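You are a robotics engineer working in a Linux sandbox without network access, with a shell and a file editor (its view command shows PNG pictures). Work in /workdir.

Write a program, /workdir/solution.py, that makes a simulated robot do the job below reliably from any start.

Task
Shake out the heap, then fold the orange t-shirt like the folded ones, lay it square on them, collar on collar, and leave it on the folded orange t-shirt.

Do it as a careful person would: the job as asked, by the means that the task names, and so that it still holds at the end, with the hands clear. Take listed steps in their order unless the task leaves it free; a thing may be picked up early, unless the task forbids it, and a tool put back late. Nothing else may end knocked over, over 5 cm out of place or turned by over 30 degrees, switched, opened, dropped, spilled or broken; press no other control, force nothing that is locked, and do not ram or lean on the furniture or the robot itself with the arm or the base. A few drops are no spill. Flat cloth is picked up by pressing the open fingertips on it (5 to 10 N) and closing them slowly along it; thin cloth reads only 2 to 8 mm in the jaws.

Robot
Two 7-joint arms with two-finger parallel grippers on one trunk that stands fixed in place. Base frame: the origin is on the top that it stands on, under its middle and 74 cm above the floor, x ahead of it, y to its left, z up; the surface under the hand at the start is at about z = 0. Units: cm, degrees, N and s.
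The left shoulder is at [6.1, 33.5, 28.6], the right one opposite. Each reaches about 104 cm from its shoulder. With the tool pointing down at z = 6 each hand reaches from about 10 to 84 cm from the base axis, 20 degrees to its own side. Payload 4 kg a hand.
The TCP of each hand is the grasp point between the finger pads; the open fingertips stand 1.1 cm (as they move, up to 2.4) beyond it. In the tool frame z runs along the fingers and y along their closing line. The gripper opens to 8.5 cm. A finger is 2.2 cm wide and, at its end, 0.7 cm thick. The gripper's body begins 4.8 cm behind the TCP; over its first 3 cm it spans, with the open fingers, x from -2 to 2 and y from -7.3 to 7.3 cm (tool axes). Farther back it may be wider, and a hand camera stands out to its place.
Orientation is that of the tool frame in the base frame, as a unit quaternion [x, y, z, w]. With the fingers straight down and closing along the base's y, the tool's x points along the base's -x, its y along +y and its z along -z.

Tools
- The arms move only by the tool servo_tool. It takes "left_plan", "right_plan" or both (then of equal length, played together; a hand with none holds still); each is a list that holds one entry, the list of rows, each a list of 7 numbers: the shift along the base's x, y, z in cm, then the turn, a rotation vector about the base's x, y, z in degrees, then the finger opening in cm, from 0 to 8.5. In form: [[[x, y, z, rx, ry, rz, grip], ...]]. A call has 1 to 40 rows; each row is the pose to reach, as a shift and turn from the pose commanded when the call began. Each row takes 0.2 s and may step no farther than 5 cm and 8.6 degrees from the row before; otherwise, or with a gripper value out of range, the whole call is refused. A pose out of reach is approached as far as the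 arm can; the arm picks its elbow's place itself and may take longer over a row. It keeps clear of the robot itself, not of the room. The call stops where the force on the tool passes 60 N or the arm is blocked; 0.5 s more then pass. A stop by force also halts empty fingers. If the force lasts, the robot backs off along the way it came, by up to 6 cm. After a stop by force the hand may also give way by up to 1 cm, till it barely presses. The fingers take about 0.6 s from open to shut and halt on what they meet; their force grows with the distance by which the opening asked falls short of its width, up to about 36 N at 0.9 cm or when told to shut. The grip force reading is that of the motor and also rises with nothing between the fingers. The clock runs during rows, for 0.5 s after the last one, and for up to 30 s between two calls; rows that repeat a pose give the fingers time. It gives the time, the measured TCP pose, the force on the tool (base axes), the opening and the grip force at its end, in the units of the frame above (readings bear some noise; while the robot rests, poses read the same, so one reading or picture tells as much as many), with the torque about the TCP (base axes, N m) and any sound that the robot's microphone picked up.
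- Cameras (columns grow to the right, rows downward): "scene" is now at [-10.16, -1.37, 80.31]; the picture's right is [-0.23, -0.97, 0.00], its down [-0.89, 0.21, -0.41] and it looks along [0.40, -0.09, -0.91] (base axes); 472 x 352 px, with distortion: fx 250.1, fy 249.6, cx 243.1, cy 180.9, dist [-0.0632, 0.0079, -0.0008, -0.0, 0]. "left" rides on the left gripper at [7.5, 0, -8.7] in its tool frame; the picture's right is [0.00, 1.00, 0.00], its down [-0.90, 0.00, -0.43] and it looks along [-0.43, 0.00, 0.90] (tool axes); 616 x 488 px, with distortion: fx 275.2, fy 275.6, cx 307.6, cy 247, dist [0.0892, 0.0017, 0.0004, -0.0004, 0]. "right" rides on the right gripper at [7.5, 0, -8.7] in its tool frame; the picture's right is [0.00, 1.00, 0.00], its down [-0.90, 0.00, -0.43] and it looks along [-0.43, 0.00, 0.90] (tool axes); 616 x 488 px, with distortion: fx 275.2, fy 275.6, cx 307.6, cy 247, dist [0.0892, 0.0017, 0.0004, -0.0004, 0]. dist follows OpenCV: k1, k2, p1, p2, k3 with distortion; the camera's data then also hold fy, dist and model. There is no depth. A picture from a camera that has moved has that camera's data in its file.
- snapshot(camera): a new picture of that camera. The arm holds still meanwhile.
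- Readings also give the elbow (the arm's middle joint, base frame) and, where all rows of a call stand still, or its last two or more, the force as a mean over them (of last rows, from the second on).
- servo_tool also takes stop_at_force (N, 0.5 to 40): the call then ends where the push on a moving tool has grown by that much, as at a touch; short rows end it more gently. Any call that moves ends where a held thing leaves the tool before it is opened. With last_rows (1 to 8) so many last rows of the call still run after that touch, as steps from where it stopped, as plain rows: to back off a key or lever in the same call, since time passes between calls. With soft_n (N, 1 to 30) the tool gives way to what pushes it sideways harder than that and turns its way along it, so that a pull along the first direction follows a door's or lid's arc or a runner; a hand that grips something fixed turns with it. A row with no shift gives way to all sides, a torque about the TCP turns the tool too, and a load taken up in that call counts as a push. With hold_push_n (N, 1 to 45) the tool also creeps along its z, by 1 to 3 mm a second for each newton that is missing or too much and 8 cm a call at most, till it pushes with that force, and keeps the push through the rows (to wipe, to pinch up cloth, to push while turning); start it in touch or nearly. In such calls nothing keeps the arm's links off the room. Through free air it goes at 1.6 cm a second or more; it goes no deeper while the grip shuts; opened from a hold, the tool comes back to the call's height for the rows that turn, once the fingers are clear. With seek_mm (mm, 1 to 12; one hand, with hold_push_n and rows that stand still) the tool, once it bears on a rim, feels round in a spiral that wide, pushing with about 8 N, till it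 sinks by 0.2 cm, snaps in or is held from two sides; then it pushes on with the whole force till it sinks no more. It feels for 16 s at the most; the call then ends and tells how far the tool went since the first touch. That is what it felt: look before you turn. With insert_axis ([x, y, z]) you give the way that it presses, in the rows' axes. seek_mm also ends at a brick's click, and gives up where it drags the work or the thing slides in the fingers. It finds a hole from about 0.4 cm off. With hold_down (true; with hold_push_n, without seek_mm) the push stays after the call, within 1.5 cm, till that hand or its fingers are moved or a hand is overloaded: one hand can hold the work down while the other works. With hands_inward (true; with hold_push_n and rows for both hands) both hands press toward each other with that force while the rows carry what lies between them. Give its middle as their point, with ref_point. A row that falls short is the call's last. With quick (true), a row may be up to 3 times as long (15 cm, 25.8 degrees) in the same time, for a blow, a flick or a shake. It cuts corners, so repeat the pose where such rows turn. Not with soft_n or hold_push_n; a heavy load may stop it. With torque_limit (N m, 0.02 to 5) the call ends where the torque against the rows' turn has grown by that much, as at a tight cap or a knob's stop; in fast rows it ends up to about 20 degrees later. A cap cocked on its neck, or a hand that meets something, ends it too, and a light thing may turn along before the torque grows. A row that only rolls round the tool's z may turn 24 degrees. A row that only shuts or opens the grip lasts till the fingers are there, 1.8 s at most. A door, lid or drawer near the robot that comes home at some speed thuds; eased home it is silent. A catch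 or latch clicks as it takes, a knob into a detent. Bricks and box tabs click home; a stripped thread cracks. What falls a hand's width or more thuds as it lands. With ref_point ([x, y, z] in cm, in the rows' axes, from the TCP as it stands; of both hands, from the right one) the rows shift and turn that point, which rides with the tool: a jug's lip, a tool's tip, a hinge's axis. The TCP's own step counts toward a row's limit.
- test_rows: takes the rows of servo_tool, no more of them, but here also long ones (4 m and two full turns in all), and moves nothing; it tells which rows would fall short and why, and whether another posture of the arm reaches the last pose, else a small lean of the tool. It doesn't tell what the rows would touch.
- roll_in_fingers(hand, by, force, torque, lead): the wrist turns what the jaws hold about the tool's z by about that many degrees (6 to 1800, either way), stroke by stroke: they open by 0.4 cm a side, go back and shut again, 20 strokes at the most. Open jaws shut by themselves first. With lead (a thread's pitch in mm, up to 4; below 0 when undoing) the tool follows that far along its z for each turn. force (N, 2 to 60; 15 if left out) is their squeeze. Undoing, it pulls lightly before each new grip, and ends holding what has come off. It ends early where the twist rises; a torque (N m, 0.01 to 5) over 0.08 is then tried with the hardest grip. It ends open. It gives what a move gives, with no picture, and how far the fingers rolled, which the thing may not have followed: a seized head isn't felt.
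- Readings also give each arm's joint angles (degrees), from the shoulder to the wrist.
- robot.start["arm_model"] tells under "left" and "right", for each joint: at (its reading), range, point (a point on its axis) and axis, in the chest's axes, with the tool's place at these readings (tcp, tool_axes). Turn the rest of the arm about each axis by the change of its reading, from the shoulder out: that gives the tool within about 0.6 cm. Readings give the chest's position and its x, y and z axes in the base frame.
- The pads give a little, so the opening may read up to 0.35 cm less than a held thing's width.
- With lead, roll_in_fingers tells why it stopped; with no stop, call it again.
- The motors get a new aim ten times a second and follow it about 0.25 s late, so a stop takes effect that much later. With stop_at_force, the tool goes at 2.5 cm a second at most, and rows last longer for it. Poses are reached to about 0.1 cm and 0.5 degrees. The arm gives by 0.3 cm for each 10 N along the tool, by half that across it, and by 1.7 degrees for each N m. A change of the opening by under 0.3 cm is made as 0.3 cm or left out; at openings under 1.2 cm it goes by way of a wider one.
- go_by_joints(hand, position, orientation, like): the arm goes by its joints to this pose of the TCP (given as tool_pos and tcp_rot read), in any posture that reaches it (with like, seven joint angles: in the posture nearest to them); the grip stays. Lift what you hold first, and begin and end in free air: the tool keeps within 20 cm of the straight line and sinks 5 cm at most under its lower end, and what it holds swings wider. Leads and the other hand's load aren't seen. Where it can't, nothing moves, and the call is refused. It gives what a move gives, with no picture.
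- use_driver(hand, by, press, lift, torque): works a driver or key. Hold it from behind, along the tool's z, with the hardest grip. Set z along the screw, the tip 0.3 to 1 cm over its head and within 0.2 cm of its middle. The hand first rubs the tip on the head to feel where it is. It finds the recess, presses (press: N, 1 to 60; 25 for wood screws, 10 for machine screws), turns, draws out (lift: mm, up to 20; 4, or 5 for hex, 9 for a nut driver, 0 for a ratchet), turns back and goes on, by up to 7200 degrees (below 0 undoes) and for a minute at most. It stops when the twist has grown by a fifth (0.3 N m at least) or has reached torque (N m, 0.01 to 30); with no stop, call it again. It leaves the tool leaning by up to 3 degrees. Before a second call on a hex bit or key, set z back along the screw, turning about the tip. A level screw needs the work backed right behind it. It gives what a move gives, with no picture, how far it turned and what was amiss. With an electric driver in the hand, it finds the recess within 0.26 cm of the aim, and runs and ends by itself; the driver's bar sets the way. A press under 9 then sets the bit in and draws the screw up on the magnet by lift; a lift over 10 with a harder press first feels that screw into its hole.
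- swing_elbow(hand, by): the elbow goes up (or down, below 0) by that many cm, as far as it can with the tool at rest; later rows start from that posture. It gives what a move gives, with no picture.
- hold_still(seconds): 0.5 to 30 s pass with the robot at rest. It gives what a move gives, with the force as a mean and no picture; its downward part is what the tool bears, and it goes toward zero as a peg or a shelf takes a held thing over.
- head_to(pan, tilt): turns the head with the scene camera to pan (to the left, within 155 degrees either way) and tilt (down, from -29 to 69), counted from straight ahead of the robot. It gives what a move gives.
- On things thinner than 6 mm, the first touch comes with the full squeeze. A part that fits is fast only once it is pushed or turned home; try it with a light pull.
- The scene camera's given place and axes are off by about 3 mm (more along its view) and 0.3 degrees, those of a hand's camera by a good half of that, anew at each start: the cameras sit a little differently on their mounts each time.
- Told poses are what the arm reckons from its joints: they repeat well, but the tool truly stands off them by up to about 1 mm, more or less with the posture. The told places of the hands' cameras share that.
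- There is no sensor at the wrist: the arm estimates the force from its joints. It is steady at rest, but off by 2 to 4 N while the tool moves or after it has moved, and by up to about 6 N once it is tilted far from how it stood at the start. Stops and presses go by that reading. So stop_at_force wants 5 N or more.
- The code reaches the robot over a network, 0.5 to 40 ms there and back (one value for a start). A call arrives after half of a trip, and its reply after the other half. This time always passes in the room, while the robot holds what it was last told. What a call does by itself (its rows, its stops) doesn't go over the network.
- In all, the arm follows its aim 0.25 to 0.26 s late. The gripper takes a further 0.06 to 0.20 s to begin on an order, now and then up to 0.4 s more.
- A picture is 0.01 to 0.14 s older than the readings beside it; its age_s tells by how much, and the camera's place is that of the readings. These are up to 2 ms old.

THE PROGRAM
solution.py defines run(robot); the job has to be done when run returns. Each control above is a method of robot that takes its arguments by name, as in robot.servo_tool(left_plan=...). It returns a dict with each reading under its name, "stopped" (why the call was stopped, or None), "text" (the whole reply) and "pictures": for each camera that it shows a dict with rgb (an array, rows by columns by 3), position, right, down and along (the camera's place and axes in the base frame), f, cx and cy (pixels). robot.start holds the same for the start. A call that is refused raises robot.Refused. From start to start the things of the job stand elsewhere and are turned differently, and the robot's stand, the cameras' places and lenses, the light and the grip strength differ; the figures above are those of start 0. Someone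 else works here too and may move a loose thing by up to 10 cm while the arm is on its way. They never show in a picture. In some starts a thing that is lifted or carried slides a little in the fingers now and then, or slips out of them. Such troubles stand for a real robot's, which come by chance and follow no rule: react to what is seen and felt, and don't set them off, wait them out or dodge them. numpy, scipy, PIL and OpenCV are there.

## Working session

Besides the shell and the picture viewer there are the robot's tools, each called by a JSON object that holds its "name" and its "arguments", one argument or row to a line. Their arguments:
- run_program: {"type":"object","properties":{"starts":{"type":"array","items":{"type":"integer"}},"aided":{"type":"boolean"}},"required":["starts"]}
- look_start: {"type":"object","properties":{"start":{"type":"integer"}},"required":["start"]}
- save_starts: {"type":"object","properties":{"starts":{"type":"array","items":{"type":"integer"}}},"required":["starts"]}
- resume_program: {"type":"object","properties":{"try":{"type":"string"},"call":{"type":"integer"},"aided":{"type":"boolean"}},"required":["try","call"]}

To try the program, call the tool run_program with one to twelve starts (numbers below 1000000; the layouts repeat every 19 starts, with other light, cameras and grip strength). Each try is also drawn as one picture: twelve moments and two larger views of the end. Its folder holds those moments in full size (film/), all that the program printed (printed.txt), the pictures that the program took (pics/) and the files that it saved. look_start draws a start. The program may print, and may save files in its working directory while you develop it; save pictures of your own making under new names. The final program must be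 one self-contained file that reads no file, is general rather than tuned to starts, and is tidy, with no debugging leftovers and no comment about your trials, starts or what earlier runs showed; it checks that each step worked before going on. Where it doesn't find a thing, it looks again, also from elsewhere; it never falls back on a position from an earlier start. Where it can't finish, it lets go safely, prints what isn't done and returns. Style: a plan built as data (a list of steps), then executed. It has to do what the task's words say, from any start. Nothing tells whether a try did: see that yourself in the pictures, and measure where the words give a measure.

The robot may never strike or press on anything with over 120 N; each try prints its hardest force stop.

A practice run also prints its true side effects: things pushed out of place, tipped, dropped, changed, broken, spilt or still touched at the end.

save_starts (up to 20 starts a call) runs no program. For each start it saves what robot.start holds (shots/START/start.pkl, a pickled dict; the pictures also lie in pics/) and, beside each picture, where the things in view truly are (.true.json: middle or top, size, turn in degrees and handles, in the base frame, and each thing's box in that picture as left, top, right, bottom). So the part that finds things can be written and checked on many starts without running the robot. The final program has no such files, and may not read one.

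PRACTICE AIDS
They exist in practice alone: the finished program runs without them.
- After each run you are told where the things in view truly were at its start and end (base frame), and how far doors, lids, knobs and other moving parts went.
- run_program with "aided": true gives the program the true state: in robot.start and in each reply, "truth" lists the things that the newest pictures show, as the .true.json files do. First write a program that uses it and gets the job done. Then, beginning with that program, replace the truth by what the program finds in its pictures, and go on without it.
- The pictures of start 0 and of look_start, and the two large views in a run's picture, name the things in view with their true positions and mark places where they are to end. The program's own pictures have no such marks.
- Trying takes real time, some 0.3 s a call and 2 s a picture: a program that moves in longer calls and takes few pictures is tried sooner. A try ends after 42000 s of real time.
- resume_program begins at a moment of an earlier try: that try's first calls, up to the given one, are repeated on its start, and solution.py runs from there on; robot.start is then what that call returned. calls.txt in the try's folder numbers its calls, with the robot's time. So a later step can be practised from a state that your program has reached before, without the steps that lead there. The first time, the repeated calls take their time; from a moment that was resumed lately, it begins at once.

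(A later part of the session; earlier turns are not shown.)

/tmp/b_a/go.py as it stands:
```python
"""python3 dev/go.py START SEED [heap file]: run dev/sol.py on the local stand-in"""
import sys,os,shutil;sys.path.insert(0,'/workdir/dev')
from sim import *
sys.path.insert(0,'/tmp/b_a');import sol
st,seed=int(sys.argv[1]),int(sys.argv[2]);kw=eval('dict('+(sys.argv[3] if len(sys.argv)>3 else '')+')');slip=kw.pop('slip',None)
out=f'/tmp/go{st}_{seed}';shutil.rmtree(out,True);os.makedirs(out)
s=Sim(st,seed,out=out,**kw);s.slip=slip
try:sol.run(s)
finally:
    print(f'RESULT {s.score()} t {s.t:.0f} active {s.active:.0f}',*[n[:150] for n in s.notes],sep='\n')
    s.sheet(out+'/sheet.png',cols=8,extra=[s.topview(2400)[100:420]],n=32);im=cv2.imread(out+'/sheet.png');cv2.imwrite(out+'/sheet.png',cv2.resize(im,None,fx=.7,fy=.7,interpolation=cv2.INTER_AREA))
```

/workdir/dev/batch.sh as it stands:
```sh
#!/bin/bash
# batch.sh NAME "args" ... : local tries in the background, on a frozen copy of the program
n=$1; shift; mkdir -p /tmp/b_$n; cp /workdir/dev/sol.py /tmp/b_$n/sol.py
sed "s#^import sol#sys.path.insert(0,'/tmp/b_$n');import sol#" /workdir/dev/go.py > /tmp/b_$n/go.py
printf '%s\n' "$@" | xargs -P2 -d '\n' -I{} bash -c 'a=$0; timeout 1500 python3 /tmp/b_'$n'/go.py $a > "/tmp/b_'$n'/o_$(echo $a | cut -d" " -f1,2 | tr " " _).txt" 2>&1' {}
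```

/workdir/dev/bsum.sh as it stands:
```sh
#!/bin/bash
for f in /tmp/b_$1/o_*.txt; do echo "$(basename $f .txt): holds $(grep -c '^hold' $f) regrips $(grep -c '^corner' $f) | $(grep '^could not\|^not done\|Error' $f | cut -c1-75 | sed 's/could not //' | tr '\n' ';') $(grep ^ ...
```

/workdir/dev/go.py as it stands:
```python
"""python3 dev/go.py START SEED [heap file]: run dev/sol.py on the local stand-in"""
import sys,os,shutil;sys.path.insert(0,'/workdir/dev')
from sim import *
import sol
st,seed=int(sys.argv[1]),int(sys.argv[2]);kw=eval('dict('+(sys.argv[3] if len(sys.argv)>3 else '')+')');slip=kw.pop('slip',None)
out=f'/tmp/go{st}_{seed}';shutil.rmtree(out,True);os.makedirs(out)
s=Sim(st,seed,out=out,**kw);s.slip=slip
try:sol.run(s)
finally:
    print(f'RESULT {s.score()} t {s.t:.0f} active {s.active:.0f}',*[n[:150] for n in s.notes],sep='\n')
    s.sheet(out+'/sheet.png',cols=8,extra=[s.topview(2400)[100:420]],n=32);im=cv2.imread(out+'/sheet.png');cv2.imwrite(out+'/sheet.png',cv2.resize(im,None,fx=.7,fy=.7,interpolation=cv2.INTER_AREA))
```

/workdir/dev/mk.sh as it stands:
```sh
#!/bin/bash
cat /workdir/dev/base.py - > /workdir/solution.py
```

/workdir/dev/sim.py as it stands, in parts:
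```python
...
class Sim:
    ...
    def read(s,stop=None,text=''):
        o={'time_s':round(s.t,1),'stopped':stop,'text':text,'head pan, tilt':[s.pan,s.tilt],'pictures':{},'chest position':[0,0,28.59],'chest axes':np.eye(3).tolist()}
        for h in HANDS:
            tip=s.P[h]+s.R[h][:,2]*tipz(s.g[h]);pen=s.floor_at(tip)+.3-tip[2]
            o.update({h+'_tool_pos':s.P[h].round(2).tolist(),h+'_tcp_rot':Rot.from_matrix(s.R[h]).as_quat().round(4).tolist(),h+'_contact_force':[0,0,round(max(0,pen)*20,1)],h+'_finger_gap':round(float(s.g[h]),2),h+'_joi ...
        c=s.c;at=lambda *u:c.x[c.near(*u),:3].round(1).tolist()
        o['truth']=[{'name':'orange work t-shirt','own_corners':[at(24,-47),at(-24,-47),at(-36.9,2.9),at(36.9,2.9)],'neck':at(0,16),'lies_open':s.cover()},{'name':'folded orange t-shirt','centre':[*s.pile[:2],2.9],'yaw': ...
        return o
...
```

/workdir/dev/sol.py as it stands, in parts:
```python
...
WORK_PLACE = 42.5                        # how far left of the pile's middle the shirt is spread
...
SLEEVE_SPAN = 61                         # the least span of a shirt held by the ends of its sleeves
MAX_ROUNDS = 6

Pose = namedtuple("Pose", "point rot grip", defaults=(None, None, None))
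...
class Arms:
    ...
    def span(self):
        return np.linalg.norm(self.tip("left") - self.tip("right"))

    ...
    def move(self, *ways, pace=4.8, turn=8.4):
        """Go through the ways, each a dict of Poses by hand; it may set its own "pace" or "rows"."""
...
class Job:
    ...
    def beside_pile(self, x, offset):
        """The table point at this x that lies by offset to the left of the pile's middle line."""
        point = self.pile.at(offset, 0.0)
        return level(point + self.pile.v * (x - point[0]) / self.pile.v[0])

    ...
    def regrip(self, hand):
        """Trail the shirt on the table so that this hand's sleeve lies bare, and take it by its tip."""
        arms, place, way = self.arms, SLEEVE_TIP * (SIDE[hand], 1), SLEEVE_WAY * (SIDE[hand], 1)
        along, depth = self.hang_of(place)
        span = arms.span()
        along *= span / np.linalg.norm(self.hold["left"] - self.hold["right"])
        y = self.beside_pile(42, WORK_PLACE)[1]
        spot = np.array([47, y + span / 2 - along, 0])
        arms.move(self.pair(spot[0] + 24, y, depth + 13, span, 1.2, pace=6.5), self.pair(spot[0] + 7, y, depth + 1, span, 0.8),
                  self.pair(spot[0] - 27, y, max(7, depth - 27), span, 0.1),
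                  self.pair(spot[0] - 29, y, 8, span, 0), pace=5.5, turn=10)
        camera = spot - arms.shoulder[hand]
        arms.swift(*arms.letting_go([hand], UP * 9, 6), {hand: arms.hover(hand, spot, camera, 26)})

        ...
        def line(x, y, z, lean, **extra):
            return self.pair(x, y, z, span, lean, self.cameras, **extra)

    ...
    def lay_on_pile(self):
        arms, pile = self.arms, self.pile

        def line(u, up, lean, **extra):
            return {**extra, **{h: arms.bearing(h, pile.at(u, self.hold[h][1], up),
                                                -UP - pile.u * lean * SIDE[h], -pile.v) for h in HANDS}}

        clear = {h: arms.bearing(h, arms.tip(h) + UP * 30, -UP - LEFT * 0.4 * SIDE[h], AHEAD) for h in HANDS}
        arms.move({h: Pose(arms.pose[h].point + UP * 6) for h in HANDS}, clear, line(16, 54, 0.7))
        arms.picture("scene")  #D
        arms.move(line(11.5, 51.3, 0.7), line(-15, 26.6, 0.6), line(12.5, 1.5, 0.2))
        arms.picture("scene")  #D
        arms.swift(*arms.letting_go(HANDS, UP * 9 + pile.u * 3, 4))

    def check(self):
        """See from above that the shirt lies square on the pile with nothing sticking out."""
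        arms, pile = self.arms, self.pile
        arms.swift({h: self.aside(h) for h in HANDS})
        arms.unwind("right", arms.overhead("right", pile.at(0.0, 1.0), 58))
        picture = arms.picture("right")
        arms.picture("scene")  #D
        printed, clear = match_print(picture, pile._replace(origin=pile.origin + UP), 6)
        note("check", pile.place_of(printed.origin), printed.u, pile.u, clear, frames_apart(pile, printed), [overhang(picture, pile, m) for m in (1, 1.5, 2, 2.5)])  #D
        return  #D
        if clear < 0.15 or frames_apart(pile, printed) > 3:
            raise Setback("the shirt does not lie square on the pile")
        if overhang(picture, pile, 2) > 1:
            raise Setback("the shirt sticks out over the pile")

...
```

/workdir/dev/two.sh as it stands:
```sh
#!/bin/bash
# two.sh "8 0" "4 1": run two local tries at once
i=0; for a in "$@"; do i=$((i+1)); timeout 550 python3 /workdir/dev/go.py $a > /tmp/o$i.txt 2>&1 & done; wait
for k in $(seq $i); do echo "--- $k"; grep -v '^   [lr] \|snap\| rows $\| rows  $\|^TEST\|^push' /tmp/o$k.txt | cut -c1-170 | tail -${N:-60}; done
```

```bash
cd /workdir; grep -v "snap\|^fits" runs/012_start23/printed.txt | cut -c1-200 | sed -n 20,150p | grep -v "^push"; ls runs/012_start23/pics | tr '\n' ' '
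```

```text
   l [18.6, 68.0, 36.1] F[-1.2, 0.6, -0.2] gap 8.5 q[-40, 2, 38, 96, -8, 75, 47] 
   r [42.0, -42.0, 42.0] F[0.1, 0.1, -1.2] gap 8.5 q[2, -8, 19, 97, -4, 70, -1]
edge [28.85, 65.85, 0.0] [18.3, 75.59, 0.0]
[99s sim 26.8] 8 rows  
   l [18.3, 75.6, 2.6] F[-0.9, -2.2, 9.3] gap 4.56 q[-54, 44, 30, 108, -35, 38, 32] 
   r [42.0, -42.0, 42.0] F[-0.3, -0.5, -1.1] gap 8.5 q[2, -8, 18, 97, -4, 70, -1]
[150s sim 28.4] 3 rows  
   l [18.4, 75.6, 2.9] F[0.7, -0.1, 5.4] gap 0.55 q[-54, 44, 30, 108, -34, 38, 32] 
   r [42.0, -42.0, 42.0] F[-0.1, -0.4, -1.0] gap 8.5 q[2, -8, 18, 97, -4, 70, -1]
== take it by both sleeves
[304s sim 33.7] 20 rows  
   l [49.9, 36.9, 95.0] F[-2.0, 2.0, -2.8] gap 0.35 q[7, -8, 8, 44, 5, 54, -2] 
   r [66.9, 17.9, 27.0] F[2.7, -2.7, 3.5] gap 8.5 q[19, 63, 1, 58, -92, 70, -60]
tip [55.68, 33.31, 16.7]
[393s sim 36.7] 1 rows  
   l [49.9, 36.9, 95.0] F[-2.1, 2.0, -3.0] gap 0.35 q[7, -8, 8, 44, 5, 54, -2] 
   r [66.9, 18.0, 22.8] F[0.5, -1.6, 2.2] gap 8.5 q[18, 66, 0, 58, -93, 70, -56]
[453s sim 38.7] 2 rows  
   l [49.9, 36.9, 95.0] F[-1.9, 2.2, -2.8] gap 0.35 q[7, -8, 8, 44, 5, 54, -2] 
   r [52.9, 19.1, 22.7] F[1.9, -1.0, 3.5] gap 8.5 q[22, 54, -4, 92, -104, 67, -32]
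tip [53.58, 33.81, 16.7]
tip [53.76, 33.01, 16.6]
[591s sim 44.1] 9 rows  
   l [49.9, 36.9, 95.0] F[-2.3, 2.1, -2.6] gap 0.35 q[7, -8, 8, 44, 5, 54, -2] 
   r [53.7, 33.3, 18.0] F[0.7, -1.4, 2.3] gap 0.27 q[31, 71, -10, 70, -114, 62, -30]
[714s sim 47.7] 14 rows  
   l [49.4, 41.9, 73.3] F[-0.9, -0.3, -1.3] gap 0.35 q[-2, 2, 41, 46, -44, 95, -1] 
   r [49.5, -33.9, 73.3] F[2.6, -1.2, -1.9] gap 0.27 q[11, -2, 29, 48, -25, 89, -1]
sag 6.55 75.0
pile [43.53, 8.86, 3.7] -3.6 0.95 0.5
hold {'left': array([32.75,  7.25]), 'right': array([-21.  , -44.75])} 0.88
[1004s sim 53.5] 24 rows  
   l [17.9, 90.0, 10.1] F[-1.2, -0.8, 2.1] gap 0.35 q[-63, 69, 59, 45, -50, 102, 20] 
   r [17.9, 13.7, 10.0] F[2.7, -1.2, 1.5] gap 0.27 q[59, 31, -17, 116, 13, 16, -12]
[1183s sim 56.7] 9 rows  
   l [18.0, 89.9, 10.0] F[-1.1, 0.4, 1.0] gap 0.35 q[-63, 69, 59, 45, -50, 102, 20] 
   r [41.1, 26.1, 26.0] F[0.4, -2.9, -1.8] gap 4.49 q[52, 39, -15, 66, 13, 53, -8]
corner [47.0, 36.1, 0.0] expected [47.0, 36.1, 0.0] [0.91, -0.41, 0.0]
[1274s sim 58.5] 6 rows  
   l [18.0, 89.9, 9.9] F[-1.3, 0.6, 1.2] gap 0.35 q[-63, 69, 59, 45, -50, 102, 20] 
   r [46.7, 35.4, 2.5] F[0.3, -0.1, 3.6] gap 4.49 q[53, 69, -15, 48, 14, 41, 1]
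[1363s sim 60.2] 3 rows  
   l [18.0, 89.9, 10.0] F[-1.2, 0.6, 1.2] gap 0.35 q[-63, 69, 59, 45, -50, 102, 20] 
   r [46.5, 35.2, 2.8] F[0.0, -1.5, 3.0] gap 0.35 q[53, 68, -15, 49, 14, 41, 1]
[1629s sim 65.1] 18 rows  
   l [49.6, 34.1, 73.2] F[-2.0, 0.0, -0.8] gap 0.35 q[22, -2, 40, 47, -24, 89, 0] 
   r [49.5, -26.1, 73.2] F[0.3, -0.4, -2.0] gap 0.31 q[16, -3, 14, 48, -10, 85, 1]
sag 9.19 59.33
[1691s sim 66.3] 3 rows  
   l [49.4, 36.0, 73.2] F[-0.9, 0.2, 0.1] gap 0.35 q[20, -2, 43, 47, -28, 90, -1] 
   r [49.5, -28.0, 73.2] F[-0.3, 0.8, -2.0] gap 0.31 q[15, -4, 17, 49, -13, 85, 1]
sag 4.86 63.13
pile [42.79, 8.91, 3.7] -3.6 0.82 1.03
hold {'left': array([32.25,  7.  ]), 'right': array([-32.5,   6.5])} 0.9
== shake it out
[1831s sim 70.6] 15 rows  
   l [49.5, 36.0, 73.2] F[-1.3, -0.3, -0.8] gap 0.35 q[21, -2, 45, 47, -29, 91, 0] 
   r [49.5, -28.0, 73.2] F[-1.1, -0.2, -1.3] gap 0.31 q[17, -4, 19, 49, -14, 85, 1]
== lay it open
[2123s sim 77.6] 28 rows  
   l [20.4, 84.6, 7.0] F[-1.6, 0.5, 0.6] gap 0.35 q[-54, 70, 67, 64, -60, 100, 31] 
   r [20.3, 20.1, 8.0] F[2.2, -2.7, 2.2] gap 0.31 q[61, 40, -22, 105, 40, 22, -36]
== take it by its middle
[2204s sim 81.1] 8 rows  
   l [20.3, 84.6, 22.0] F[-1.8, -0.1, 0.6] gap 4.52 q[-60, 56, 57, 51, -46, 110, 20] 
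   r [20.2, 20.1, 23.1] F[1.0, -1.5, -1.0] gap 4.52 q[51, 28, -36, 94, 27, 45, -23]
[2216s sim 85.2] joints  
   l [44.0, 74.3, 24.1] F[-0.8, 0.6, -0.2] gap 4.52 q[-36, 38, 23, 66, -14, 78, -33] 
   r [20.3, 20.1, 23.1] F[0.9, -1.7, -0.9] gap 4.52 q[51, 28, -36, 94, 27, 45, -23]
[2226s sim 88.8] joints  
   l [44.0, 74.3, 24.1] F[-0.9, 0.5, -0.2] gap 4.52 q[-36, 38, 23, 66, -14, 78, -33] 
   r [43.7, 23.4, 24.0] F[0.8, -1.2, 0.2] gap 4.52 q[44, 47, -19, 52, 5, 69, 33]
middle left [36.06, 73.08, 0.0] 0.9
middle right [37.17, 30.56, 0.0] 0.79
[2253s sim 90.6] 5 rows  
   l [36.2, 73.2, 2.4] F[-1.7, -0.9, 11.3] gap 4.56 q[-41, 47, 20, 95, -22, 41, -20] 
   r [37.2, 30.4, 2.5] F[0.4, -2.8, 2.6] gap 4.56 q[57, 66, -14, 50, 10, 58, 25]
[2285s sim 91.6] 1 rows  
   l [36.1, 73.2, 2.4] F[-1.4, -0.1, 8.8] gap 4.56 q[-41, 47, 20, 95, -22, 41, -20] 
   r [37.2, 30.4, 2.5] F[-1.0, -3.4, 4.9] gap 4.56 q[57, 66, -14, 49, 11, 59, 25]
[2338s sim 93.3] 3 rows  
   l [36.1, 73.2, 2.7] F[-2.7, 0.0, 7.0] gap 0.35 q[-41, 47, 20, 95, -22, 42, -20] 
   r [37.2, 30.3, 2.8] F[1.3, -1.4, 2.9] gap 0.62 q[57, 66, -14, 50, 11, 58, 25]
== lay it down doubled
[2607s sim 102.6] 39 rows  
   l [55.7, -5.1, 7.9] F[-2.1, 0.6, 0.8] gap 0.35 q[15, 68, -31, 47, 2, 79, -117] 
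   r [55.7, -48.4, 4.4] F[-0.7, 0.2, 1.0] gap 0.35 q[-13, 66, 26, 55, -29, 92, 130]
== take it along one side
[2671s sim 106.3] 7 rows  
   l [47.7, -5.1, 27.9] F[-2.8, -0.8, 0.3] gap 8.5 q[15, 47, -35, 53, -3, 89, -127] 
   r [47.7, -48.5, 24.3] F[0.1, -3.3, 1.8] gap 8.46 q[-12, 43, 28, 65, -21, 104, 132]
[2685s sim 112.5] joints  
   l [37.2, 14.6, 46.2] F[-1.0, 0.2, 0.5] gap 8.5 q[12, 1, -22, 78, 3, 91, -18] 
   r [47.7, -48.5, 24.3] F[0.0, -3.3, 1.7] gap 8.46 q[-12, 43, 28, 65, -21, 104, 132]
[2700s sim 119.8] joints  
   l [37.2, 14.6, 46.2] F[-1.1, 0.2, 0.7] gap 8.5 q[12, 1, -22, 78, 3, 91, -18] 
   r [30.9, -31.0, 46.2] F[1.0, -3.2, -2.4] gap 8.46 q[0, -15, -3, 92, 0, 93, 0]
pile [43.55, 9.09, 3.7] -4.3 0.79 0.0
doubled [39.37, -26.04, 0.3] [0.0, 1.0, 0.0] expected [37.7, -26.7, 0.3] 0.97 print [0.0, 0.0] [-0.02, 1.0, 0.0] 0.31 0.41
[2712s sim 123.6] 10 rows  
   l [52.5, -12.3, 14.2] F[-2.1, -0.5, 0.3] gap 4.52 q[39, 56, -13, 49, 12, 76, -50] 
   r [29.9, -12.3, 14.0] F[1.6, -2.0, 0.0] gap 4.49 q[19, 18, -27, 124, 12, 41, -54]
[2734s sim 125.0] 4 rows  
   l [52.6, -12.4, 2.7] F[-0.3, 1.3, 6.9] gap 4.56 q[40, 63, -12, 56, 12, 62, -51] 
   r [29.9, -12.2, 2.5] F[-2.2, -1.4, 13.0] gap 4.6 q[31, 34, -13, 131, 25, 17, -66]
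[2798s sim 126.7] 3 rows  
   l [52.6, -12.4, 3.0] F[-1.5, -0.8, 5.0] gap 0.62 q[40, 63, -12, 56, 12, 63, -50] 
   r [29.9, -12.2, 2.8] F[1.5, -4.1, 7.3] gap 0.51 q[31, 34, -13, 131, 25, 17, -65]
== fold it onto the pile
[2929s sim 130.9] 17 rows  
   l [57.2, 25.5, 59.2] F[-3.9, 1.1, 0.7] gap 0.55 q[-34, 23, -34, 46, -31, 95, 11] 
   r [35.1, 24.4, 59.0] F[4.7, -3.3, -1.7] gap 0.43 q[34, 24, -42, 47, 7, 69, -68]
[3072s sim 135.2] 18 rows  
   l [57.7, 20.8, 7.5] F[-2.3, -2.9, 5.2] gap 0.55 q[-4, 45, -18, 88, 1, 47, -5] 
   r [35.2, 21.8, 7.3] F[1.2, -5.1, 2.8] gap 0.39 q[51, 50, -16, 78, 11, 43, -73]
[3190s sim 138.9] 5 rows  
   l [57.8, 24.0, 16.0] F[-1.5, -0.1, 0.2] gap 4.06 q[-8, 38, -18, 83, 0, 59, -3] 
   r [35.2, 24.9, 16.1] F[-0.3, -1.8, -0.5] gap 4.02 q[52, 47, -17, 66, 9, 58, -72]
== check it
[3198s sim 142.1] 9 rows  
   l [42.0, 41.9, 41.9] F[-1.2, 0.4, -1.4] gap 8.5 q[-29, -7, -7, 97, -9, 70, 5] 
   r [42.0, -41.9, 42.0] F[-1.0, -2.0, -2.2] gap 8.5 q[3, -8, 19, 97, -4, 70, -1]
[3206s sim 145.9] joints  
   l [42.0, 41.9, 41.9] F[-1.3, 0.4, -1.6] gap 8.5 q[-29, -7, -7, 97, -9, 70, 5] 
   r [37.4, 6.8, 48.0] F[0.5, -0.9, 0.3] gap 8.5 q[45, 24, -21, 46, 16, 103, -34]
check [-0.49, -0.28] [0.02, 1.0, 0.0] [0.07, 1.0, 0.0] 0.29 1.78 [np.float64(0.0), np.float64(0.0), np.float64(0.0), np.float64(0.0)]
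000_left.json 000_left.png 000_right.json 000_right.png 000_scene.json 000_scene.png 006_scene.json 006_scene.png 009_right.json 009_right.png 011_left.json 011_left.png 012_right.json 012_right.png 013_scene.json 013_scene.png 016_left.json 016_left.png 019_left.json 019_left.png 029_right.json 029_right.png 030_scene.json 030_scene.png 033_right.json 033_right.png 036_right.json 036_right.png 037_scene.json 037_scene.png 043_scene.json 043_scene.png 049_right.json 049_right.png 057_scene.json 057_scene.png 060_scene.json 060_scene.png 063_scene.json 063_scene.png 072_scene.json 072_scene.png 073_left.json 073_left.png 074_right.json 074_right.png 090_scene.json 090_scene.png 091_left.json 091_left.png 092_right.json 092_right.png 102_scene.json 102_scene.png 105_scene.json 105_scene.png 112_right.json 112_right.png 113_scene.json 113_scene.png 
```

```bash
cd /workdir; grep -n "line(1[0-9]\|line(-1" dev/old/sol_011.py; cat dev/meas.py; python3 dev/meas.py 011_start14 012_start23; grep "snap" runs/011_start14/printed.txt | tail -1
```

```text
802:        arms.move({h: Pose(arms.pose[h].point + UP * 6) for h in HANDS}, clear, line(16, 54, 0.7))
804:        arms.move(line(12, 51.3, 0.7), line(-14, 26.6, 0.6), line(13, 1.5, 0.2))
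"""python3 dev/meas.py RUN... : top views of the pile before and after, in the pile's frame, with the extents"""
import sys,glob,re,json;sys.path.insert(0,'/workdir/dev')
import cam,sol,mont,numpy as np,cv2
S=9
def truth(k):
    tr=[]
    for c in('scene','left','right'):tr+=json.load(open(f'/workdir/shots/{k%19}/pics/000_{c}.true.json'))['things']
    return [t for t in tr if t['name'].startswith('folded') and t['centre'][2]>2][0]
def view(f,fr,z):
    p=cam.load(f);a=np.arange(24,-24,-1/S);b=np.arange(21,-21,-1/S);B,A=np.meshgrid(b,a)
    return sol.colours(p,fr[0]+A[...,None]*fr[1]+B[...,None]*fr[2]+[0,0,z])
def box(im,a0,a1,b0,b1,col):cv2.rectangle(im,(int((21-b1)*S),int((24-a1)*S)),(int((21-b0)*S),int((24-a0)*S)),col,1)
def extent(rgb):
    r,g,b=np.moveaxis(rgb,-1,0);m=sol.is_orange(rgb);wood=np.median((r/(b+1))[~m&(r>90)]);white=(r/(b+1)<1+(wood-1)*.35)&(r>110)
    m=cv2.morphologyEx((m|white&(cv2.dilate(m.astype(np.uint8),np.ones((3*S,3*S)))>0)).astype(np.uint8),cv2.MORPH_OPEN,np.ones((7,7)))
    n,l=cv2.connectedComponents(m);m=l==np.bincount(l[l>0]).argmax();i,j=np.where(m);a,b=24-i/S,21-j/S
    far=[a[abs(b-k)<1].max(initial=-99) for k in(11,0,-11)];lf=[b[abs(a-k)<1].max(initial=-99) for k in(-10,2,14)];rt=[b[abs(a-k)<1].min(initial=99) for k in(-10,2,14)]
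    return m,f'along {a.min():.1f}..{a.max():.1f} across {b.min():.1f}..{b.max():.1f} | far {np.round(far,1)} left {np.round(lf,1)} right {np.round(rt,1)}'
ims=[]
for run in sys.argv[1:]:
    k=int(run.split('start')[1]);t=truth(k);y=np.radians(t['yaw']-90);fr=(np.r_[t['centre'][:2],0],np.array([np.cos(y),np.sin(y),0]),np.array([-np.sin(y),np.cos(y),0]))
    fs=[f for f in sorted(glob.glob(f'/workdir/runs/{run}/pics/*.png')) if 'scene' not in f and '/000_' not in f]
    im=view(fs[-1],fr,4.7);m,txt=extent(im);print(run,txt);im=im.astype(np.uint8)[...,::-1].copy()
    if len(sys.argv)<4:
        b=view(fs[0],fr,3.3);print('  before',extent(b)[1]);b=b.astype(np.uint8)[...,::-1].copy();box(b,-18.6,18.6,-14.3,14.3,(255,0,0));ims.append(b)
    box(im,-18.6,18.6,-14.3,14.3,(255,0,0));box(im,-21.1,21.1,-16.8,16.8,(0,0,0));cv2.putText(im,run,(3,12),0,.45,(0,0,0),1);ims.append(im)
mont.mont(ims,min(4,len(ims)),42*S,48*S)
print(t)
011_start14 along -18.3..18.1 across -13.8..14.4 | far [17.1 17.6 18.1] left [14.1 14.  13.4] right [-13.6 -13.1 -13.8]
  before along -17.4..17.6 across -14.2..13.9 | far [17.4 17.6 17.3] left [13.9 13.6 13.4] right [-13.9 -13.4 -14.2]
012_start23 along -17.2..18.4 across -13.9..14.4 | far [18.3 18.2 18.2] left [14.1 13.8 13.2] right [-13.6 -13.2 -13.9]
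  before along -17.2..17.8 across -14.2..14.0 | far [17.8 17.8 17.4] left [14.  13.7 13.4] right [-13.9 -13.6 -14.2]
{'name': 'folded orange t-shirt', 'centre': [42.9, 9.2, 2.9], 'size': [28.6, 37.2, 2.0], 'yaw': 87.0, 'tilt': 0, 'foot_top_z': [2.0, 3.9], 'box': [262, 181, 359, 273]}
[2592s sim ] snap scene  T [[35.0, -36.5, 4.1], [35.2, -30.7, 4.9], [44.6, -40.9, 4.9], [42.7, -26.2, 4.0]] [30.3, -36.5, 4.1] 0.27
```

View /workdir/pics/a.png

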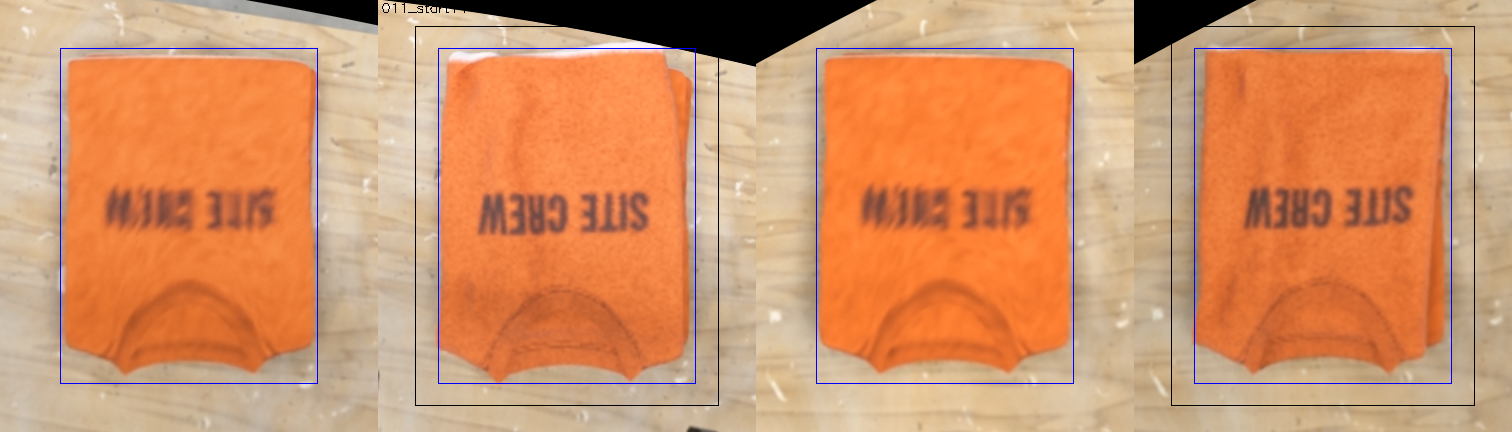

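```bash
cd /workdir; python3 - <<'E'
s=open('dev/sol.py').read()
s=s.replace("arms.move(line(11.5, 51.3, 0.7), line(-15, 26.6, 0.6), line(12.5, 1.5, 0.2))","arms.move(line(10.2, 51.3, 0.7), line(-16, 26.6, 0.6), line(12.5, 1.5, 0.2))")
s=s.replace("        return  #D\n","")
s=s.replace("MAX_ROUNDS = 6\n","MAX_ROUNDS = 4\n")
open('dev/sol.py','w').write(s)
E
cat > dev/dbg.sh <<'E'
#!/bin/bash
# debug copy with few rounds
sed "s/^MAX_ROUNDS = .*/MAX_ROUNDS = ${1:-1}/" /workdir/dev/sol.py > /workdir/solution.py
E
cat > dev/final.sh <<'E'
#!/bin/bash
grep -v '#D$' /workdir/dev/sol.py | cat -s > /tmp/f.py
python3 - <<'P'
import re
s=open('/workdir/dev/sol.py').read()
s=''.join(l for l in s.splitlines(True) if not l.rstrip().endswith('#D'))
s=re.sub(r'\n{4,}','\n\n\n',s)
s=re.sub(r'\n{3,}(    )',r'\n\n\1',s)
open('/workdir/solution.py','w').write(s)
P
python3 -m py_compile /workdir/solution.py && wc /workdir/solution.py
E
chmod +x dev/dbg.sh dev/final.sh; cp dev/sol.py dev/old/sol_013.py; dev/dbg.sh 1
N=3 dev/two.sh "16 1" "13 2" | cut -c1-150; grep -h "RESULT\|could not\|short" /tmp/o1.txt /tmp/o2.txt | cut -c1-200
```

```text
--- 1
120.0 right grips 5 at [(-24, -16), (-20, -16)]
148.8 left grips 9 at [(12, -44), (12, 8), (12, 12), (16, -44), (16, 8), (16, 12)]
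148.8 right grips 10 at [(12, -20), (12, -12), (16, -24), (16, -20), (16, -12)]
--- 2
136.3 right grips 4 at [(-24, -16), (-20, -16)]
164.3 left grips 9 at [(12, -44), (12, 8), (16, -44), (16, 8)]
164.3 right grips 9 at [(12, -20), (12, -12), (16, -24), (16, -12)]
could not lay it open: the shirt slipped out of the fingers
RESULT along -16.4..17.4 (+-18.2) across -13.4..13.7 (+-13.8) top 5.9 neck -14.9,-0.7,3.8 t 168 active 116
could not lay it open: the shirt slipped out of the fingers
RESULT along -16.4..17.4 (+-18.2) across -14.1..13.8 (+-13.8) top 5.7 neck -15.3,-0.9,3.7 t 179 active 127
```

```bash
cd /workdir; python3 - <<'E'
s=open('dev/sol.py').read()
s=s.replace("""        span = arms.span()
        y = max(self.beside_pile(x, WORK_PLACE)""","""        span = arms.span() - 1
        y = max(self.beside_pile(x, WORK_PLACE)""")
open('dev/sol.py','w').write(s)
E
dev/dbg.sh 1; nohup dev/batch.sh b "16 1" "13 2" "12 1 slip=[100]" "6 2 slip=[45,150]" "1 1" "2 2" "7 1" "4 3 slip=[130]" "9 2 slip=[125]" "3 2 slip=[118]" "10 3 heap='odd'" "5 1 heap='odd'" > /dev/null 2>&1 &
```

```text
(no output)
```

{"name": "run_program", "arguments": {
  "starts": [35,20],
  "aided": true
}}

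```text
start 35: the program ran to its end; ended at 142 s after 97 calls; force stops 0; side effects: none; picture: runs/013_start35/film.png
truly, at the start (base frame, cm): pile top [28.8, 1.1, 3.5], turned 99.0 degrees; orange work t-shirt middle [13.6, 60.9, 4.4], its own corners (two of the hem, then the upper outer ends) [[16.1, 70.0, 0.4], [15.0, 59.2, 0.2], [4.4, 72.9, 1.2], [21.6, 65.2, 0.1]], the middle of its top edge [6.7, 51.6, 0.4], 12% lying open; folded orange t-shirt middle [29.1, 1.0, 2.9], turned 100.0 degrees; folded orange t-shirt middle [28.9, -0.2, 0.9], turned 98.0 degrees
truly, at the end (base frame, cm): pile top [28.8, 1.1, 3.5], turned 99.0 degrees; orange work t-shirt middle [31.9, 2.3, 5.5], its own corners (two of the hem, then the upper outer ends) [[21.6, 4.4, 4.7], [18.9, 3.0, 4.1], [27.3, -4.4, 5.3], [25.3, 7.3, 4.1]], the middle of its top edge [13.1, -1.5, 4.1], 28% lying open
-17.0, 0.1], [28.3, -11.0, 4.0], [31.3, -55.6, -12.9]] [17.6, -33.5, 0.2] 0.45
doubled [34.59, -33.24, 0.3] [0.0, 1.0, 0.0] expected [33.59, -34.57, 0.3] 0.97 print [0.0, 0.0] [-0.02, 1.0, 0.0] 0.32 0.41
[1674s sim 117.6] 10 rows  
   l [25.1, -19.5, 14.1] F[0.2, 0.2, -1.1] gap 4.48 q[56, 45, -27, 75, 21, 65, -84] 
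   r [47.6, -19.5, 14.1] F[-0.3, -0.8, -1.6] gap 4.51 q[4, 30, -21, 102, 14, 50, -30]
[1696s sim 118.9] 4 rows  
   l [25.1, -19.6, 2.8] F[-0.9, 2.1, 12.3] gap 4.62 q[57, 54, -24, 80, 25, 51, -88] 
   r [47.6, -19.4, 2.6] F[-0.9, -1.0, 9.0] gap 4.59 q[8, 42, -15, 108, 19, 33, -35]
push {'left': 13.4, 'right': 10.6}
[1752s sim 120.7] 3 rows  
   l [25.2, -19.7, 3.1] F[0.8, -0.8, 9.3] gap 0.67 q[57, 54, -24, 81, 25, 50, -88] 
   r [47.6, -19.5, 2.8] F[0.4, -0.7, 6.1] gap 0.41 q[8, 42, -15, 108, 19, 33, -35]
== fold it onto the pile
[1898s sim 125.7] 22 rows  
   l [17.3, 17.4, 57.3] F[8.9, 1.2, -2.5] gap 0.52 q[82, -75, 3, 139, 38, 23, -1] 
   r [39.2, 18.1, 59.3] F[-7.9, -3.8, -0.5] gap 0.41 q[20, 25, -44, 46, -8, 76, -40]
[1900s sim ] snap scene  T [[17.1, 22.3, 21.4], [21.5, 17.4, 50.9], [22.5, 16.1, 41.5], [21.0, 9.5, 12.2]] [15.9, 18.8, 46.3] 0.1
[2127s sim 132.4] 31 rows  
   l [18.7, 11.9, 7.3] F[1.5, -2.1, 5.2] gap 0.52 q[50, 23, -4, 136, -7, 27, -57] 
   r [40.6, 15.5, 7.3] F[-1.2, -5.2, 5.5] gap 0.41 q[40, 49, -18, 80, 8, 45, -46]
[2129s sim ] snap scene  T [[21.5, 4.5, 4.7], [18.7, 3.2, 4.4], [27.3, -4.4, 5.4], [25.2, 7.3, 4.0]] [13.1, -1.5, 4.1] 0.27
[2248s sim 135.2] 5 rows  
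   l [18.1, 14.9, 16.1] F[1.2, -0.3, -0.3] gap 4.0 q[47, 6, -3, 133, -6, 47, -55] 
   r [40.0, 18.4, 16.1] F[0.3, -1.0, -1.5] gap 4.0 q[43, 45, -19, 70, 6, 59, -48]
== check it
[2260s sim 138.1] 8 rows  
   l [42.0, 42.0, 42.0] F[0.9, 0.3, -0.8] gap 8.51 q[28, -11, 39, 97, 3, 70, -6] 
   r [42.1, -41.9, 42.0] F[-0.6, -0.3, -0.6] gap 8.47 q[-4, -8, 13, 96, -5, 70, 0]
[2267s sim 141.6] joints  
   l [42.0, 42.0, 42.0] F[1.0, 0.3, -0.8] gap 8.51 q[28, -11, 39, 98, 3, 70, -6] 
   r [23.7, -1.6, 48.1] F[1.0, -0.7, 0.2] gap 8.51 q[36, 3, -32, 73, 8, 97, -37]
[2269s sim ] snap right  T [[21.6, 4.4, 4.7], [18.9, 3.0, 4.1], [27.3, -4.4, 5.3], [25.3, 7.3, 4.1]] [13.1, -1.5, 4.1] 0.28
[2269s sim ] snap scene  T [[21.6, 4.4, 4.7], [18.9, 3.0, 4.1], [27.3, -4.4, 5.3], [25.3, 7.3, 4.1]] [13.1, -1.5, 4.1] 0.28
check [0.25, -0.25] [-0.17, 0.98, 0.0] [-0.17, 0.98, 0.0] 0.3 0.35 [np.float64(8.0), np.float64(0.0), np.float64(0.0), np.float64(0.0)]
the shirt lies folded on the pile

start 20: the program ran to its end; ended at 145 s after 96 calls; force stops 0; side effects: none; picture: runs/013_start20/film.png
truly, at the start (base frame, cm): pile top [46.5, 14.9, 3.5], turned 80.0 degrees; orange work t-shirt middle [36.5, 82.2, 4.4], its own corners (two of the hem, then the upper outer ends) [[37.0, 91.6, 0.4], [38.2, 80.9, 0.2], [24.9, 92.0, 1.2], [43.4, 88.1, 0.1]], the middle of its top edge [31.7, 71.7, 0.4], 12% lying open; folded orange t-shirt middle [46.8, 14.7, 2.9], turned 81.0 degrees; folded orange t-shirt middle [46.4, 14.5, 0.9], turned 78.0 degrees
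truly, at the end (base frame, cm): pile top [46.5, 14.9, 3.5], turned 80.0 degrees; orange work t-shirt middle [48.8, 15.2, 5.2], its own corners (two of the hem, then the upper outer ends) [[35.1, 18.2, 4.1], [35.4, 22.1, 4.1], [42.7, 11.0, 5.6], [47.5, 24.6, 4.0]], the middle of its top edge [31.0, 17.6, 4.1], 26% lying open; folded orange t-shirt middle [46.9, 14.7, 2.9], turned 81.0 degrees
 14.2] F[0.3, -0.1, -0.4] gap 4.48 q[35, 50, -12, 62, 10, 70, -48] 
   r [29.8, -7.0, 14.1] F[-1.4, -0.4, 0.1] gap 4.51 q[30, 21, -22, 118, 12, 43, -58]
[1732s sim 123.7] 4 rows  
   l [52.4, -6.5, 2.6] F[-1.0, 1.1, 7.8] gap 4.56 q[35, 57, -10, 68, 10, 55, -48] 
   r [29.9, -6.8, 2.5] F[-1.9, -0.2, 14.2] gap 4.93 q[38, 36, -12, 124, 20, 21, -66]
push {'left': 8.2, 'right': 14.1}
[1753s sim 124.5] 1 rows  
   l [52.4, -6.5, 2.6] F[-1.0, 1.1, 7.9] gap 4.56 q[35, 57, -10, 68, 10, 55, -48] 
   r [29.9, -6.9, 2.7] F[-1.2, 0.8, 8.3] gap 4.56 q[38, 36, -13, 124, 20, 22, -65]
push {'left': 8.3, 'right': 8.200000000000001}
[1795s sim 125.8] 3 rows  
   l [52.4, -6.7, 2.9] F[0.3, -0.8, 5.2] gap 0.56 q[36, 57, -10, 68, 10, 56, -48] 
   r [29.8, -7.0, 3.0] F[-0.2, 1.5, 4.9] gap 0.76 q[38, 36, -13, 124, 20, 23, -65]
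== fold it onto the pile
[1931s sim 129.9] 17 rows  
   l [61.9, 29.8, 58.8] F[-0.5, 1.4, -0.9] gap 0.53 q[-37, 25, -31, 47, -34, 88, 28] 
   r [40.1, 30.4, 58.7] F[0.1, 0.9, -2.5] gap 0.67 q[42, 26, -28, 48, 3, 53, -66]
[1934s sim ] snap scene  T [[40.3, 40.1, 19.1], [39.1, 35.6, 49.7], [47.3, 35.7, 39.8], [50.3, 35.1, 9.5]] [35.7, 31.1, 43.8] 0.09
[2085s sim 134.2] 18 rows  
   l [62.4, 25.1, 7.4] F[-1.8, -4.1, 4.6] gap 0.56 q[-6, 50, -14, 76, -1, 56, 7] 
   r [40.0, 28.2, 7.4] F[-0.2, -1.5, 4.5] gap 0.67 q[54, 59, -12, 56, 7, 56, -73]
[2088s sim ] snap scene  T [[35.1, 18.2, 4.1], [35.4, 22.1, 4.1], [42.7, 11.0, 5.6], [47.5, 24.6, 4.0]] [31.1, 17.7, 4.1] 0.26
[2217s sim 137.9] 5 rows  
   l [62.8, 28.1, 16.0] F[0.0, -1.0, -1.5] gap 4.0 q[-8, 45, -14, 70, -1, 68, 8] 
   r [40.4, 31.0, 16.1] F[-1.5, 0.2, -1.5] gap 4.03 q[57, 59, -11, 39, 6, 72, -72]
== check it
[2224s sim 141.4] 9 rows  
   l [42.0, 41.8, 41.8] F[1.0, -0.5, -1.1] gap 8.51 q[-26, -7, -5, 97, -9, 70, 4] 
   r [42.0, -41.9, 42.0] F[-0.5, -0.2, -2.0] gap 8.48 q[7, -9, 22, 97, -2, 70, -2]
[2233s sim 145.1] joints  
   l [42.0, 41.8, 41.8] F[1.1, -0.4, -1.1] gap 8.51 q[-26, -7, -5, 97, -9, 70, 4] 
   r [42.5, 13.8, 47.2] F[0.5, 0.4, -1.2] gap 8.48 q[45, 27, -20, 46, 17, 88, -34]
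[2235s sim ] snap right  T [[35.1, 18.2, 4.1], [35.4, 22.1, 4.1], [42.7, 11.0, 5.6], [47.5, 24.6, 4.0]] [31.0, 17.6, 4.1] 0.26
[2236s sim ] snap scene  T [[35.1, 18.2, 4.1], [35.4, 22.1, 4.1], [42.7, 11.0, 5.6], [47.5, 24.6, 4.0]] [31.0, 17.6, 4.1] 0.26
check [-0.0, 0.25] [0.14, 0.99, 0.0] [0.16, 0.99, 0.0] 0.3 0.59 [np.float64(4.6875), np.float64(0.5), np.float64(0.0), np.float64(0.0)]
the shirt lies folded on the pile
```

```bash
cd /workdir; python3 dev/meas.py 013_start35 013_start20; dev/bsum.sh b; for k in 35 20; do grep -h '^==\|could not\|^hold\|TEST\|^middle\|^doubled\|^corner\|^tip\|^sag\|^pile\|REFUSED' runs/013_start$k/printed.txt | cut -c1-200; done
```

```text
013_start35 along -17.9..19.1 across -13.4..15.1 | far [18.3 18.2 17.1] left [14.8 14.8 14.4] right [-13.4 -12.9 -13.4]
  before along -17.4..17.8 across -13.8..14.2 | far [17.7 17.8 17.6] left [14.2 14.  14. ] right [-13.8 -13.2 -13.8]
013_start20 along -18.2..18.1 across -13.7..15.1 | far [17.9 17.6 17.9] left [14.7 14.3 13.9] right [-13.6 -13.1 -13.7]
  before along -17.6..17.7 across -14.0..14.2 | far [17.6 17.7 17.6] left [14.2 13.9 14. ] right [-14.  -13.4 -13.9]
{'name': 'folded orange t-shirt', 'centre': [46.8, 14.7, 2.9], 'size': [28.6, 37.2, 2.0], 'yaw': 81.0, 'tilt': 0, 'foot_top_z': [2.0, 3.9], 'box': [237, 142, 320, 215]}
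o_10_3: holds 6 regrips 3 | take it by both sleeves: the shirt slipped out of the fingers; RESULT along -16.3..17.2  across -14.2..13.4  top 5.8 neck -15.2,-0.6,3.8 t 207 active 154
o_12_1: holds 9 regrips 2 | take it by both sleeves: the shirt slipped out of the fingers;take it along one side: the shirt does not lie doubled;take it by both sleeves: the shirt slipped out of the fingers;take it by both sleeves: the shirt slipped out of the fingers;not done: take it by both sleeves; shake it out; lay it open; take it by it; RESULT along -16.5..-0.3  across 29.2..55.4  top 5.4 neck -9.1,43.1,1.9 t 258 active 203
o_13_2: holds 3 regrips 1 |  RESULT along -16.2..17.3  across -14.8..13.7  top 6.3 neck -14.7,-0.8,3.8 t 135 active 87
o_16_1: holds 13 regrips 5 | take it along one side: the shirt does not lie doubled;take it by both sleeves: the sleeves were not found; RESULT along -16.3..17.7  across -13.5..14.4  top 5.9 neck -15.0,-1.0,3.8 t 362 active 276
o_1_1: holds 5 regrips 1 |  RESULT along -16.1..18.1  across -13.9..14.3  top 6.1 neck -14.5,-1.9,3.8 t 167 active 111
o_2_2: holds 5 regrips 2 | lay it open: the shirt slipped out of the fingers; RESULT along -16.2..18.0  across -13.8..13.6  top 6.0 neck -14.6,-0.6,3.8 t 183 active 131
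o_3_2: holds 16 regrips 7 | fold it onto the pile: the shirt slipped out of the fingers;take it by both sleeves: the shirt slipped out of the fingers;take it along one side: the shirt does not lie doubled;take it by both sleeves: the sleeves were not found;not done: take it by both sleeves; shake it out; lay it open; take it by it; RESULT along -9.9..10.2  across 26.9..57.8  top 6.0 neck -7.0,49.0,0.2 t 399 active 320
o_4_3: holds 3 regrips 1 |  RESULT along -16.2..17.0  across -13.7..14.6  top 6.1 neck -14.5,-0.8,3.8 t 136 active 83
o_5_1: holds 0 regrips 0 | take it by both sleeves: the hanging shirt could not be gripped;take it by both sleeves: the hanging shirt could not be gripped;take it by both sleeves: the hanging shirt could not be gripped;take it by both sleeves: the hanging shirt could not be gripped;not done: take it by both sleeves; shake it out; lay it open; take it by it; RESULT along -4.1..15.2  across 32.7..52.5  top 6.1 neck 10.5,42.5,2.9 t 109 active 88
o_6_2: holds 5 regrips 1 | take it by both sleeves: the shirt slipped out of the fingers;take it by both sleeves: the hanging shirt could not be gripped;take it by both sleeves: the shirt slipped out of the fingers;take it by both sleeves: the shirt slipped out of the fingers;not done: take it by both sleeves; shake it out; lay it open; take it by it; RESULT along -9.4..10.0  across -43.8..-11.3  top 5.5 neck 0.9,-24.5,1.9 t 157 active 122
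o_7_1: holds 3 regrips 1 |  RESULT along -16.3..17.1  across -14.1..13.9  top 5.9 neck -14.3,-1.2,3.8 t 135 active 84
o_9_2: holds 23 regrips 9 | fold it onto the pile: the shirt slipped out of the fingers;take it by both sleeves: the sleeves were not found;take it by both sleeves: the sleeves were not found;take it along one side: the shirt does not lie doubled;not done: take it along one side; fold it onto the pile; check it; RESULT along -3.3..30.9  across -57.0..-11.0  top 3.9 neck 5.3,-29.2,0.5 t 496 active 420
== free the hands
== find the pile
pile [30.43, 0.93, 3.7] 10.0 0.94
pile [29.85, 1.33, 3.7] 10.0 0.94 0.71
== take the shirt by its edge
== take it by both sleeves
tip [53.75, 30.31, 14.6]
tip [45.79, 29.19, 16.7]
tip [44.95, 28.95, 15.86]
sag 3.54 75.0
pile [30.67, 0.97, 3.7] 10.0 0.94 0.9
hold {'left': array([34.  ,  5.75]), 'right': array([-22.5, -45.5])} 0.88
corner [45.5, 32.37, 0.0] expected [47.0, 30.62, 0.0] [0.9, -0.43, 0.0]
sag 8.56 59.14
sag 4.86 62.44
pile [30.67, 0.97, 3.7] 10.0 0.94 0.9
hold {'left': array([31.,  8.]), 'right': array([-31.75,   8.  ])} 0.88
== shake it out
== lay it open
== take it by its middle
middle left [37.67, 69.01, 0.0] 0.85
middle right [38.57, 26.48, 0.0] 0.81
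== lay it down doubled
== take it along one side
pile [29.64, 1.03, 3.7] 9.3 0.77 0.63
doubled [34.59, -33.24, 0.3] [0.0, 1.0, 0.0] expected [33.59, -34.57, 0.3] 0.97 print [0.0, 0.0] [-0.02, 1.0, 0.0] 0.32 0.41
== fold it onto the pile
== check it
== free the hands
== find the pile
pile [47.19, 14.92, 3.7] -9.3 0.93
pile [47.39, 14.63, 3.7] -9.3 0.94 0.35
== take the shirt by its edge
== take it by both sleeves
tip [58.19, 34.11, 17.4]
tip [62.09, 37.01, 16.7]
tip [59.77, 28.46, 16.92]
sag 6.96 75.0
pile [47.19, 14.9, 3.7] -10.0 0.94 0.62
hold {'left': array([33.25,  5.  ]), 'right': array([-22.5, -44. ])} 0.87
corner [47.0, 41.44, 0.0] expected [47.0, 41.44, 0.0] [0.9, -0.44, 0.0]
sag 11.41 59.66
sag 4.3 65.47
pile [46.2, 15.07, 3.7] -10.0 0.72 1.49
hold {'left': array([34.,  5.]), 'right': array([-31.75,   8.  ])} 0.88
== shake it out
== lay it open
== take it by its middle
middle left [36.7, 79.86, 0.0] 0.89
middle right [36.56, 37.39, 0.0] 0.8
== lay it down doubled
== take it along one side
pile [47.68, 14.82, 3.7] -10.0 0.8 0.63
doubled [39.67, -20.25, 0.3] [-0.03, 1.0, 0.0] expected [37.7, -21.33, 0.3] 0.96 print [-0.25, -0.0] [-0.04, 1.0, 0.0] 0.32 0.63
== fold it onto the pile
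== check it
```

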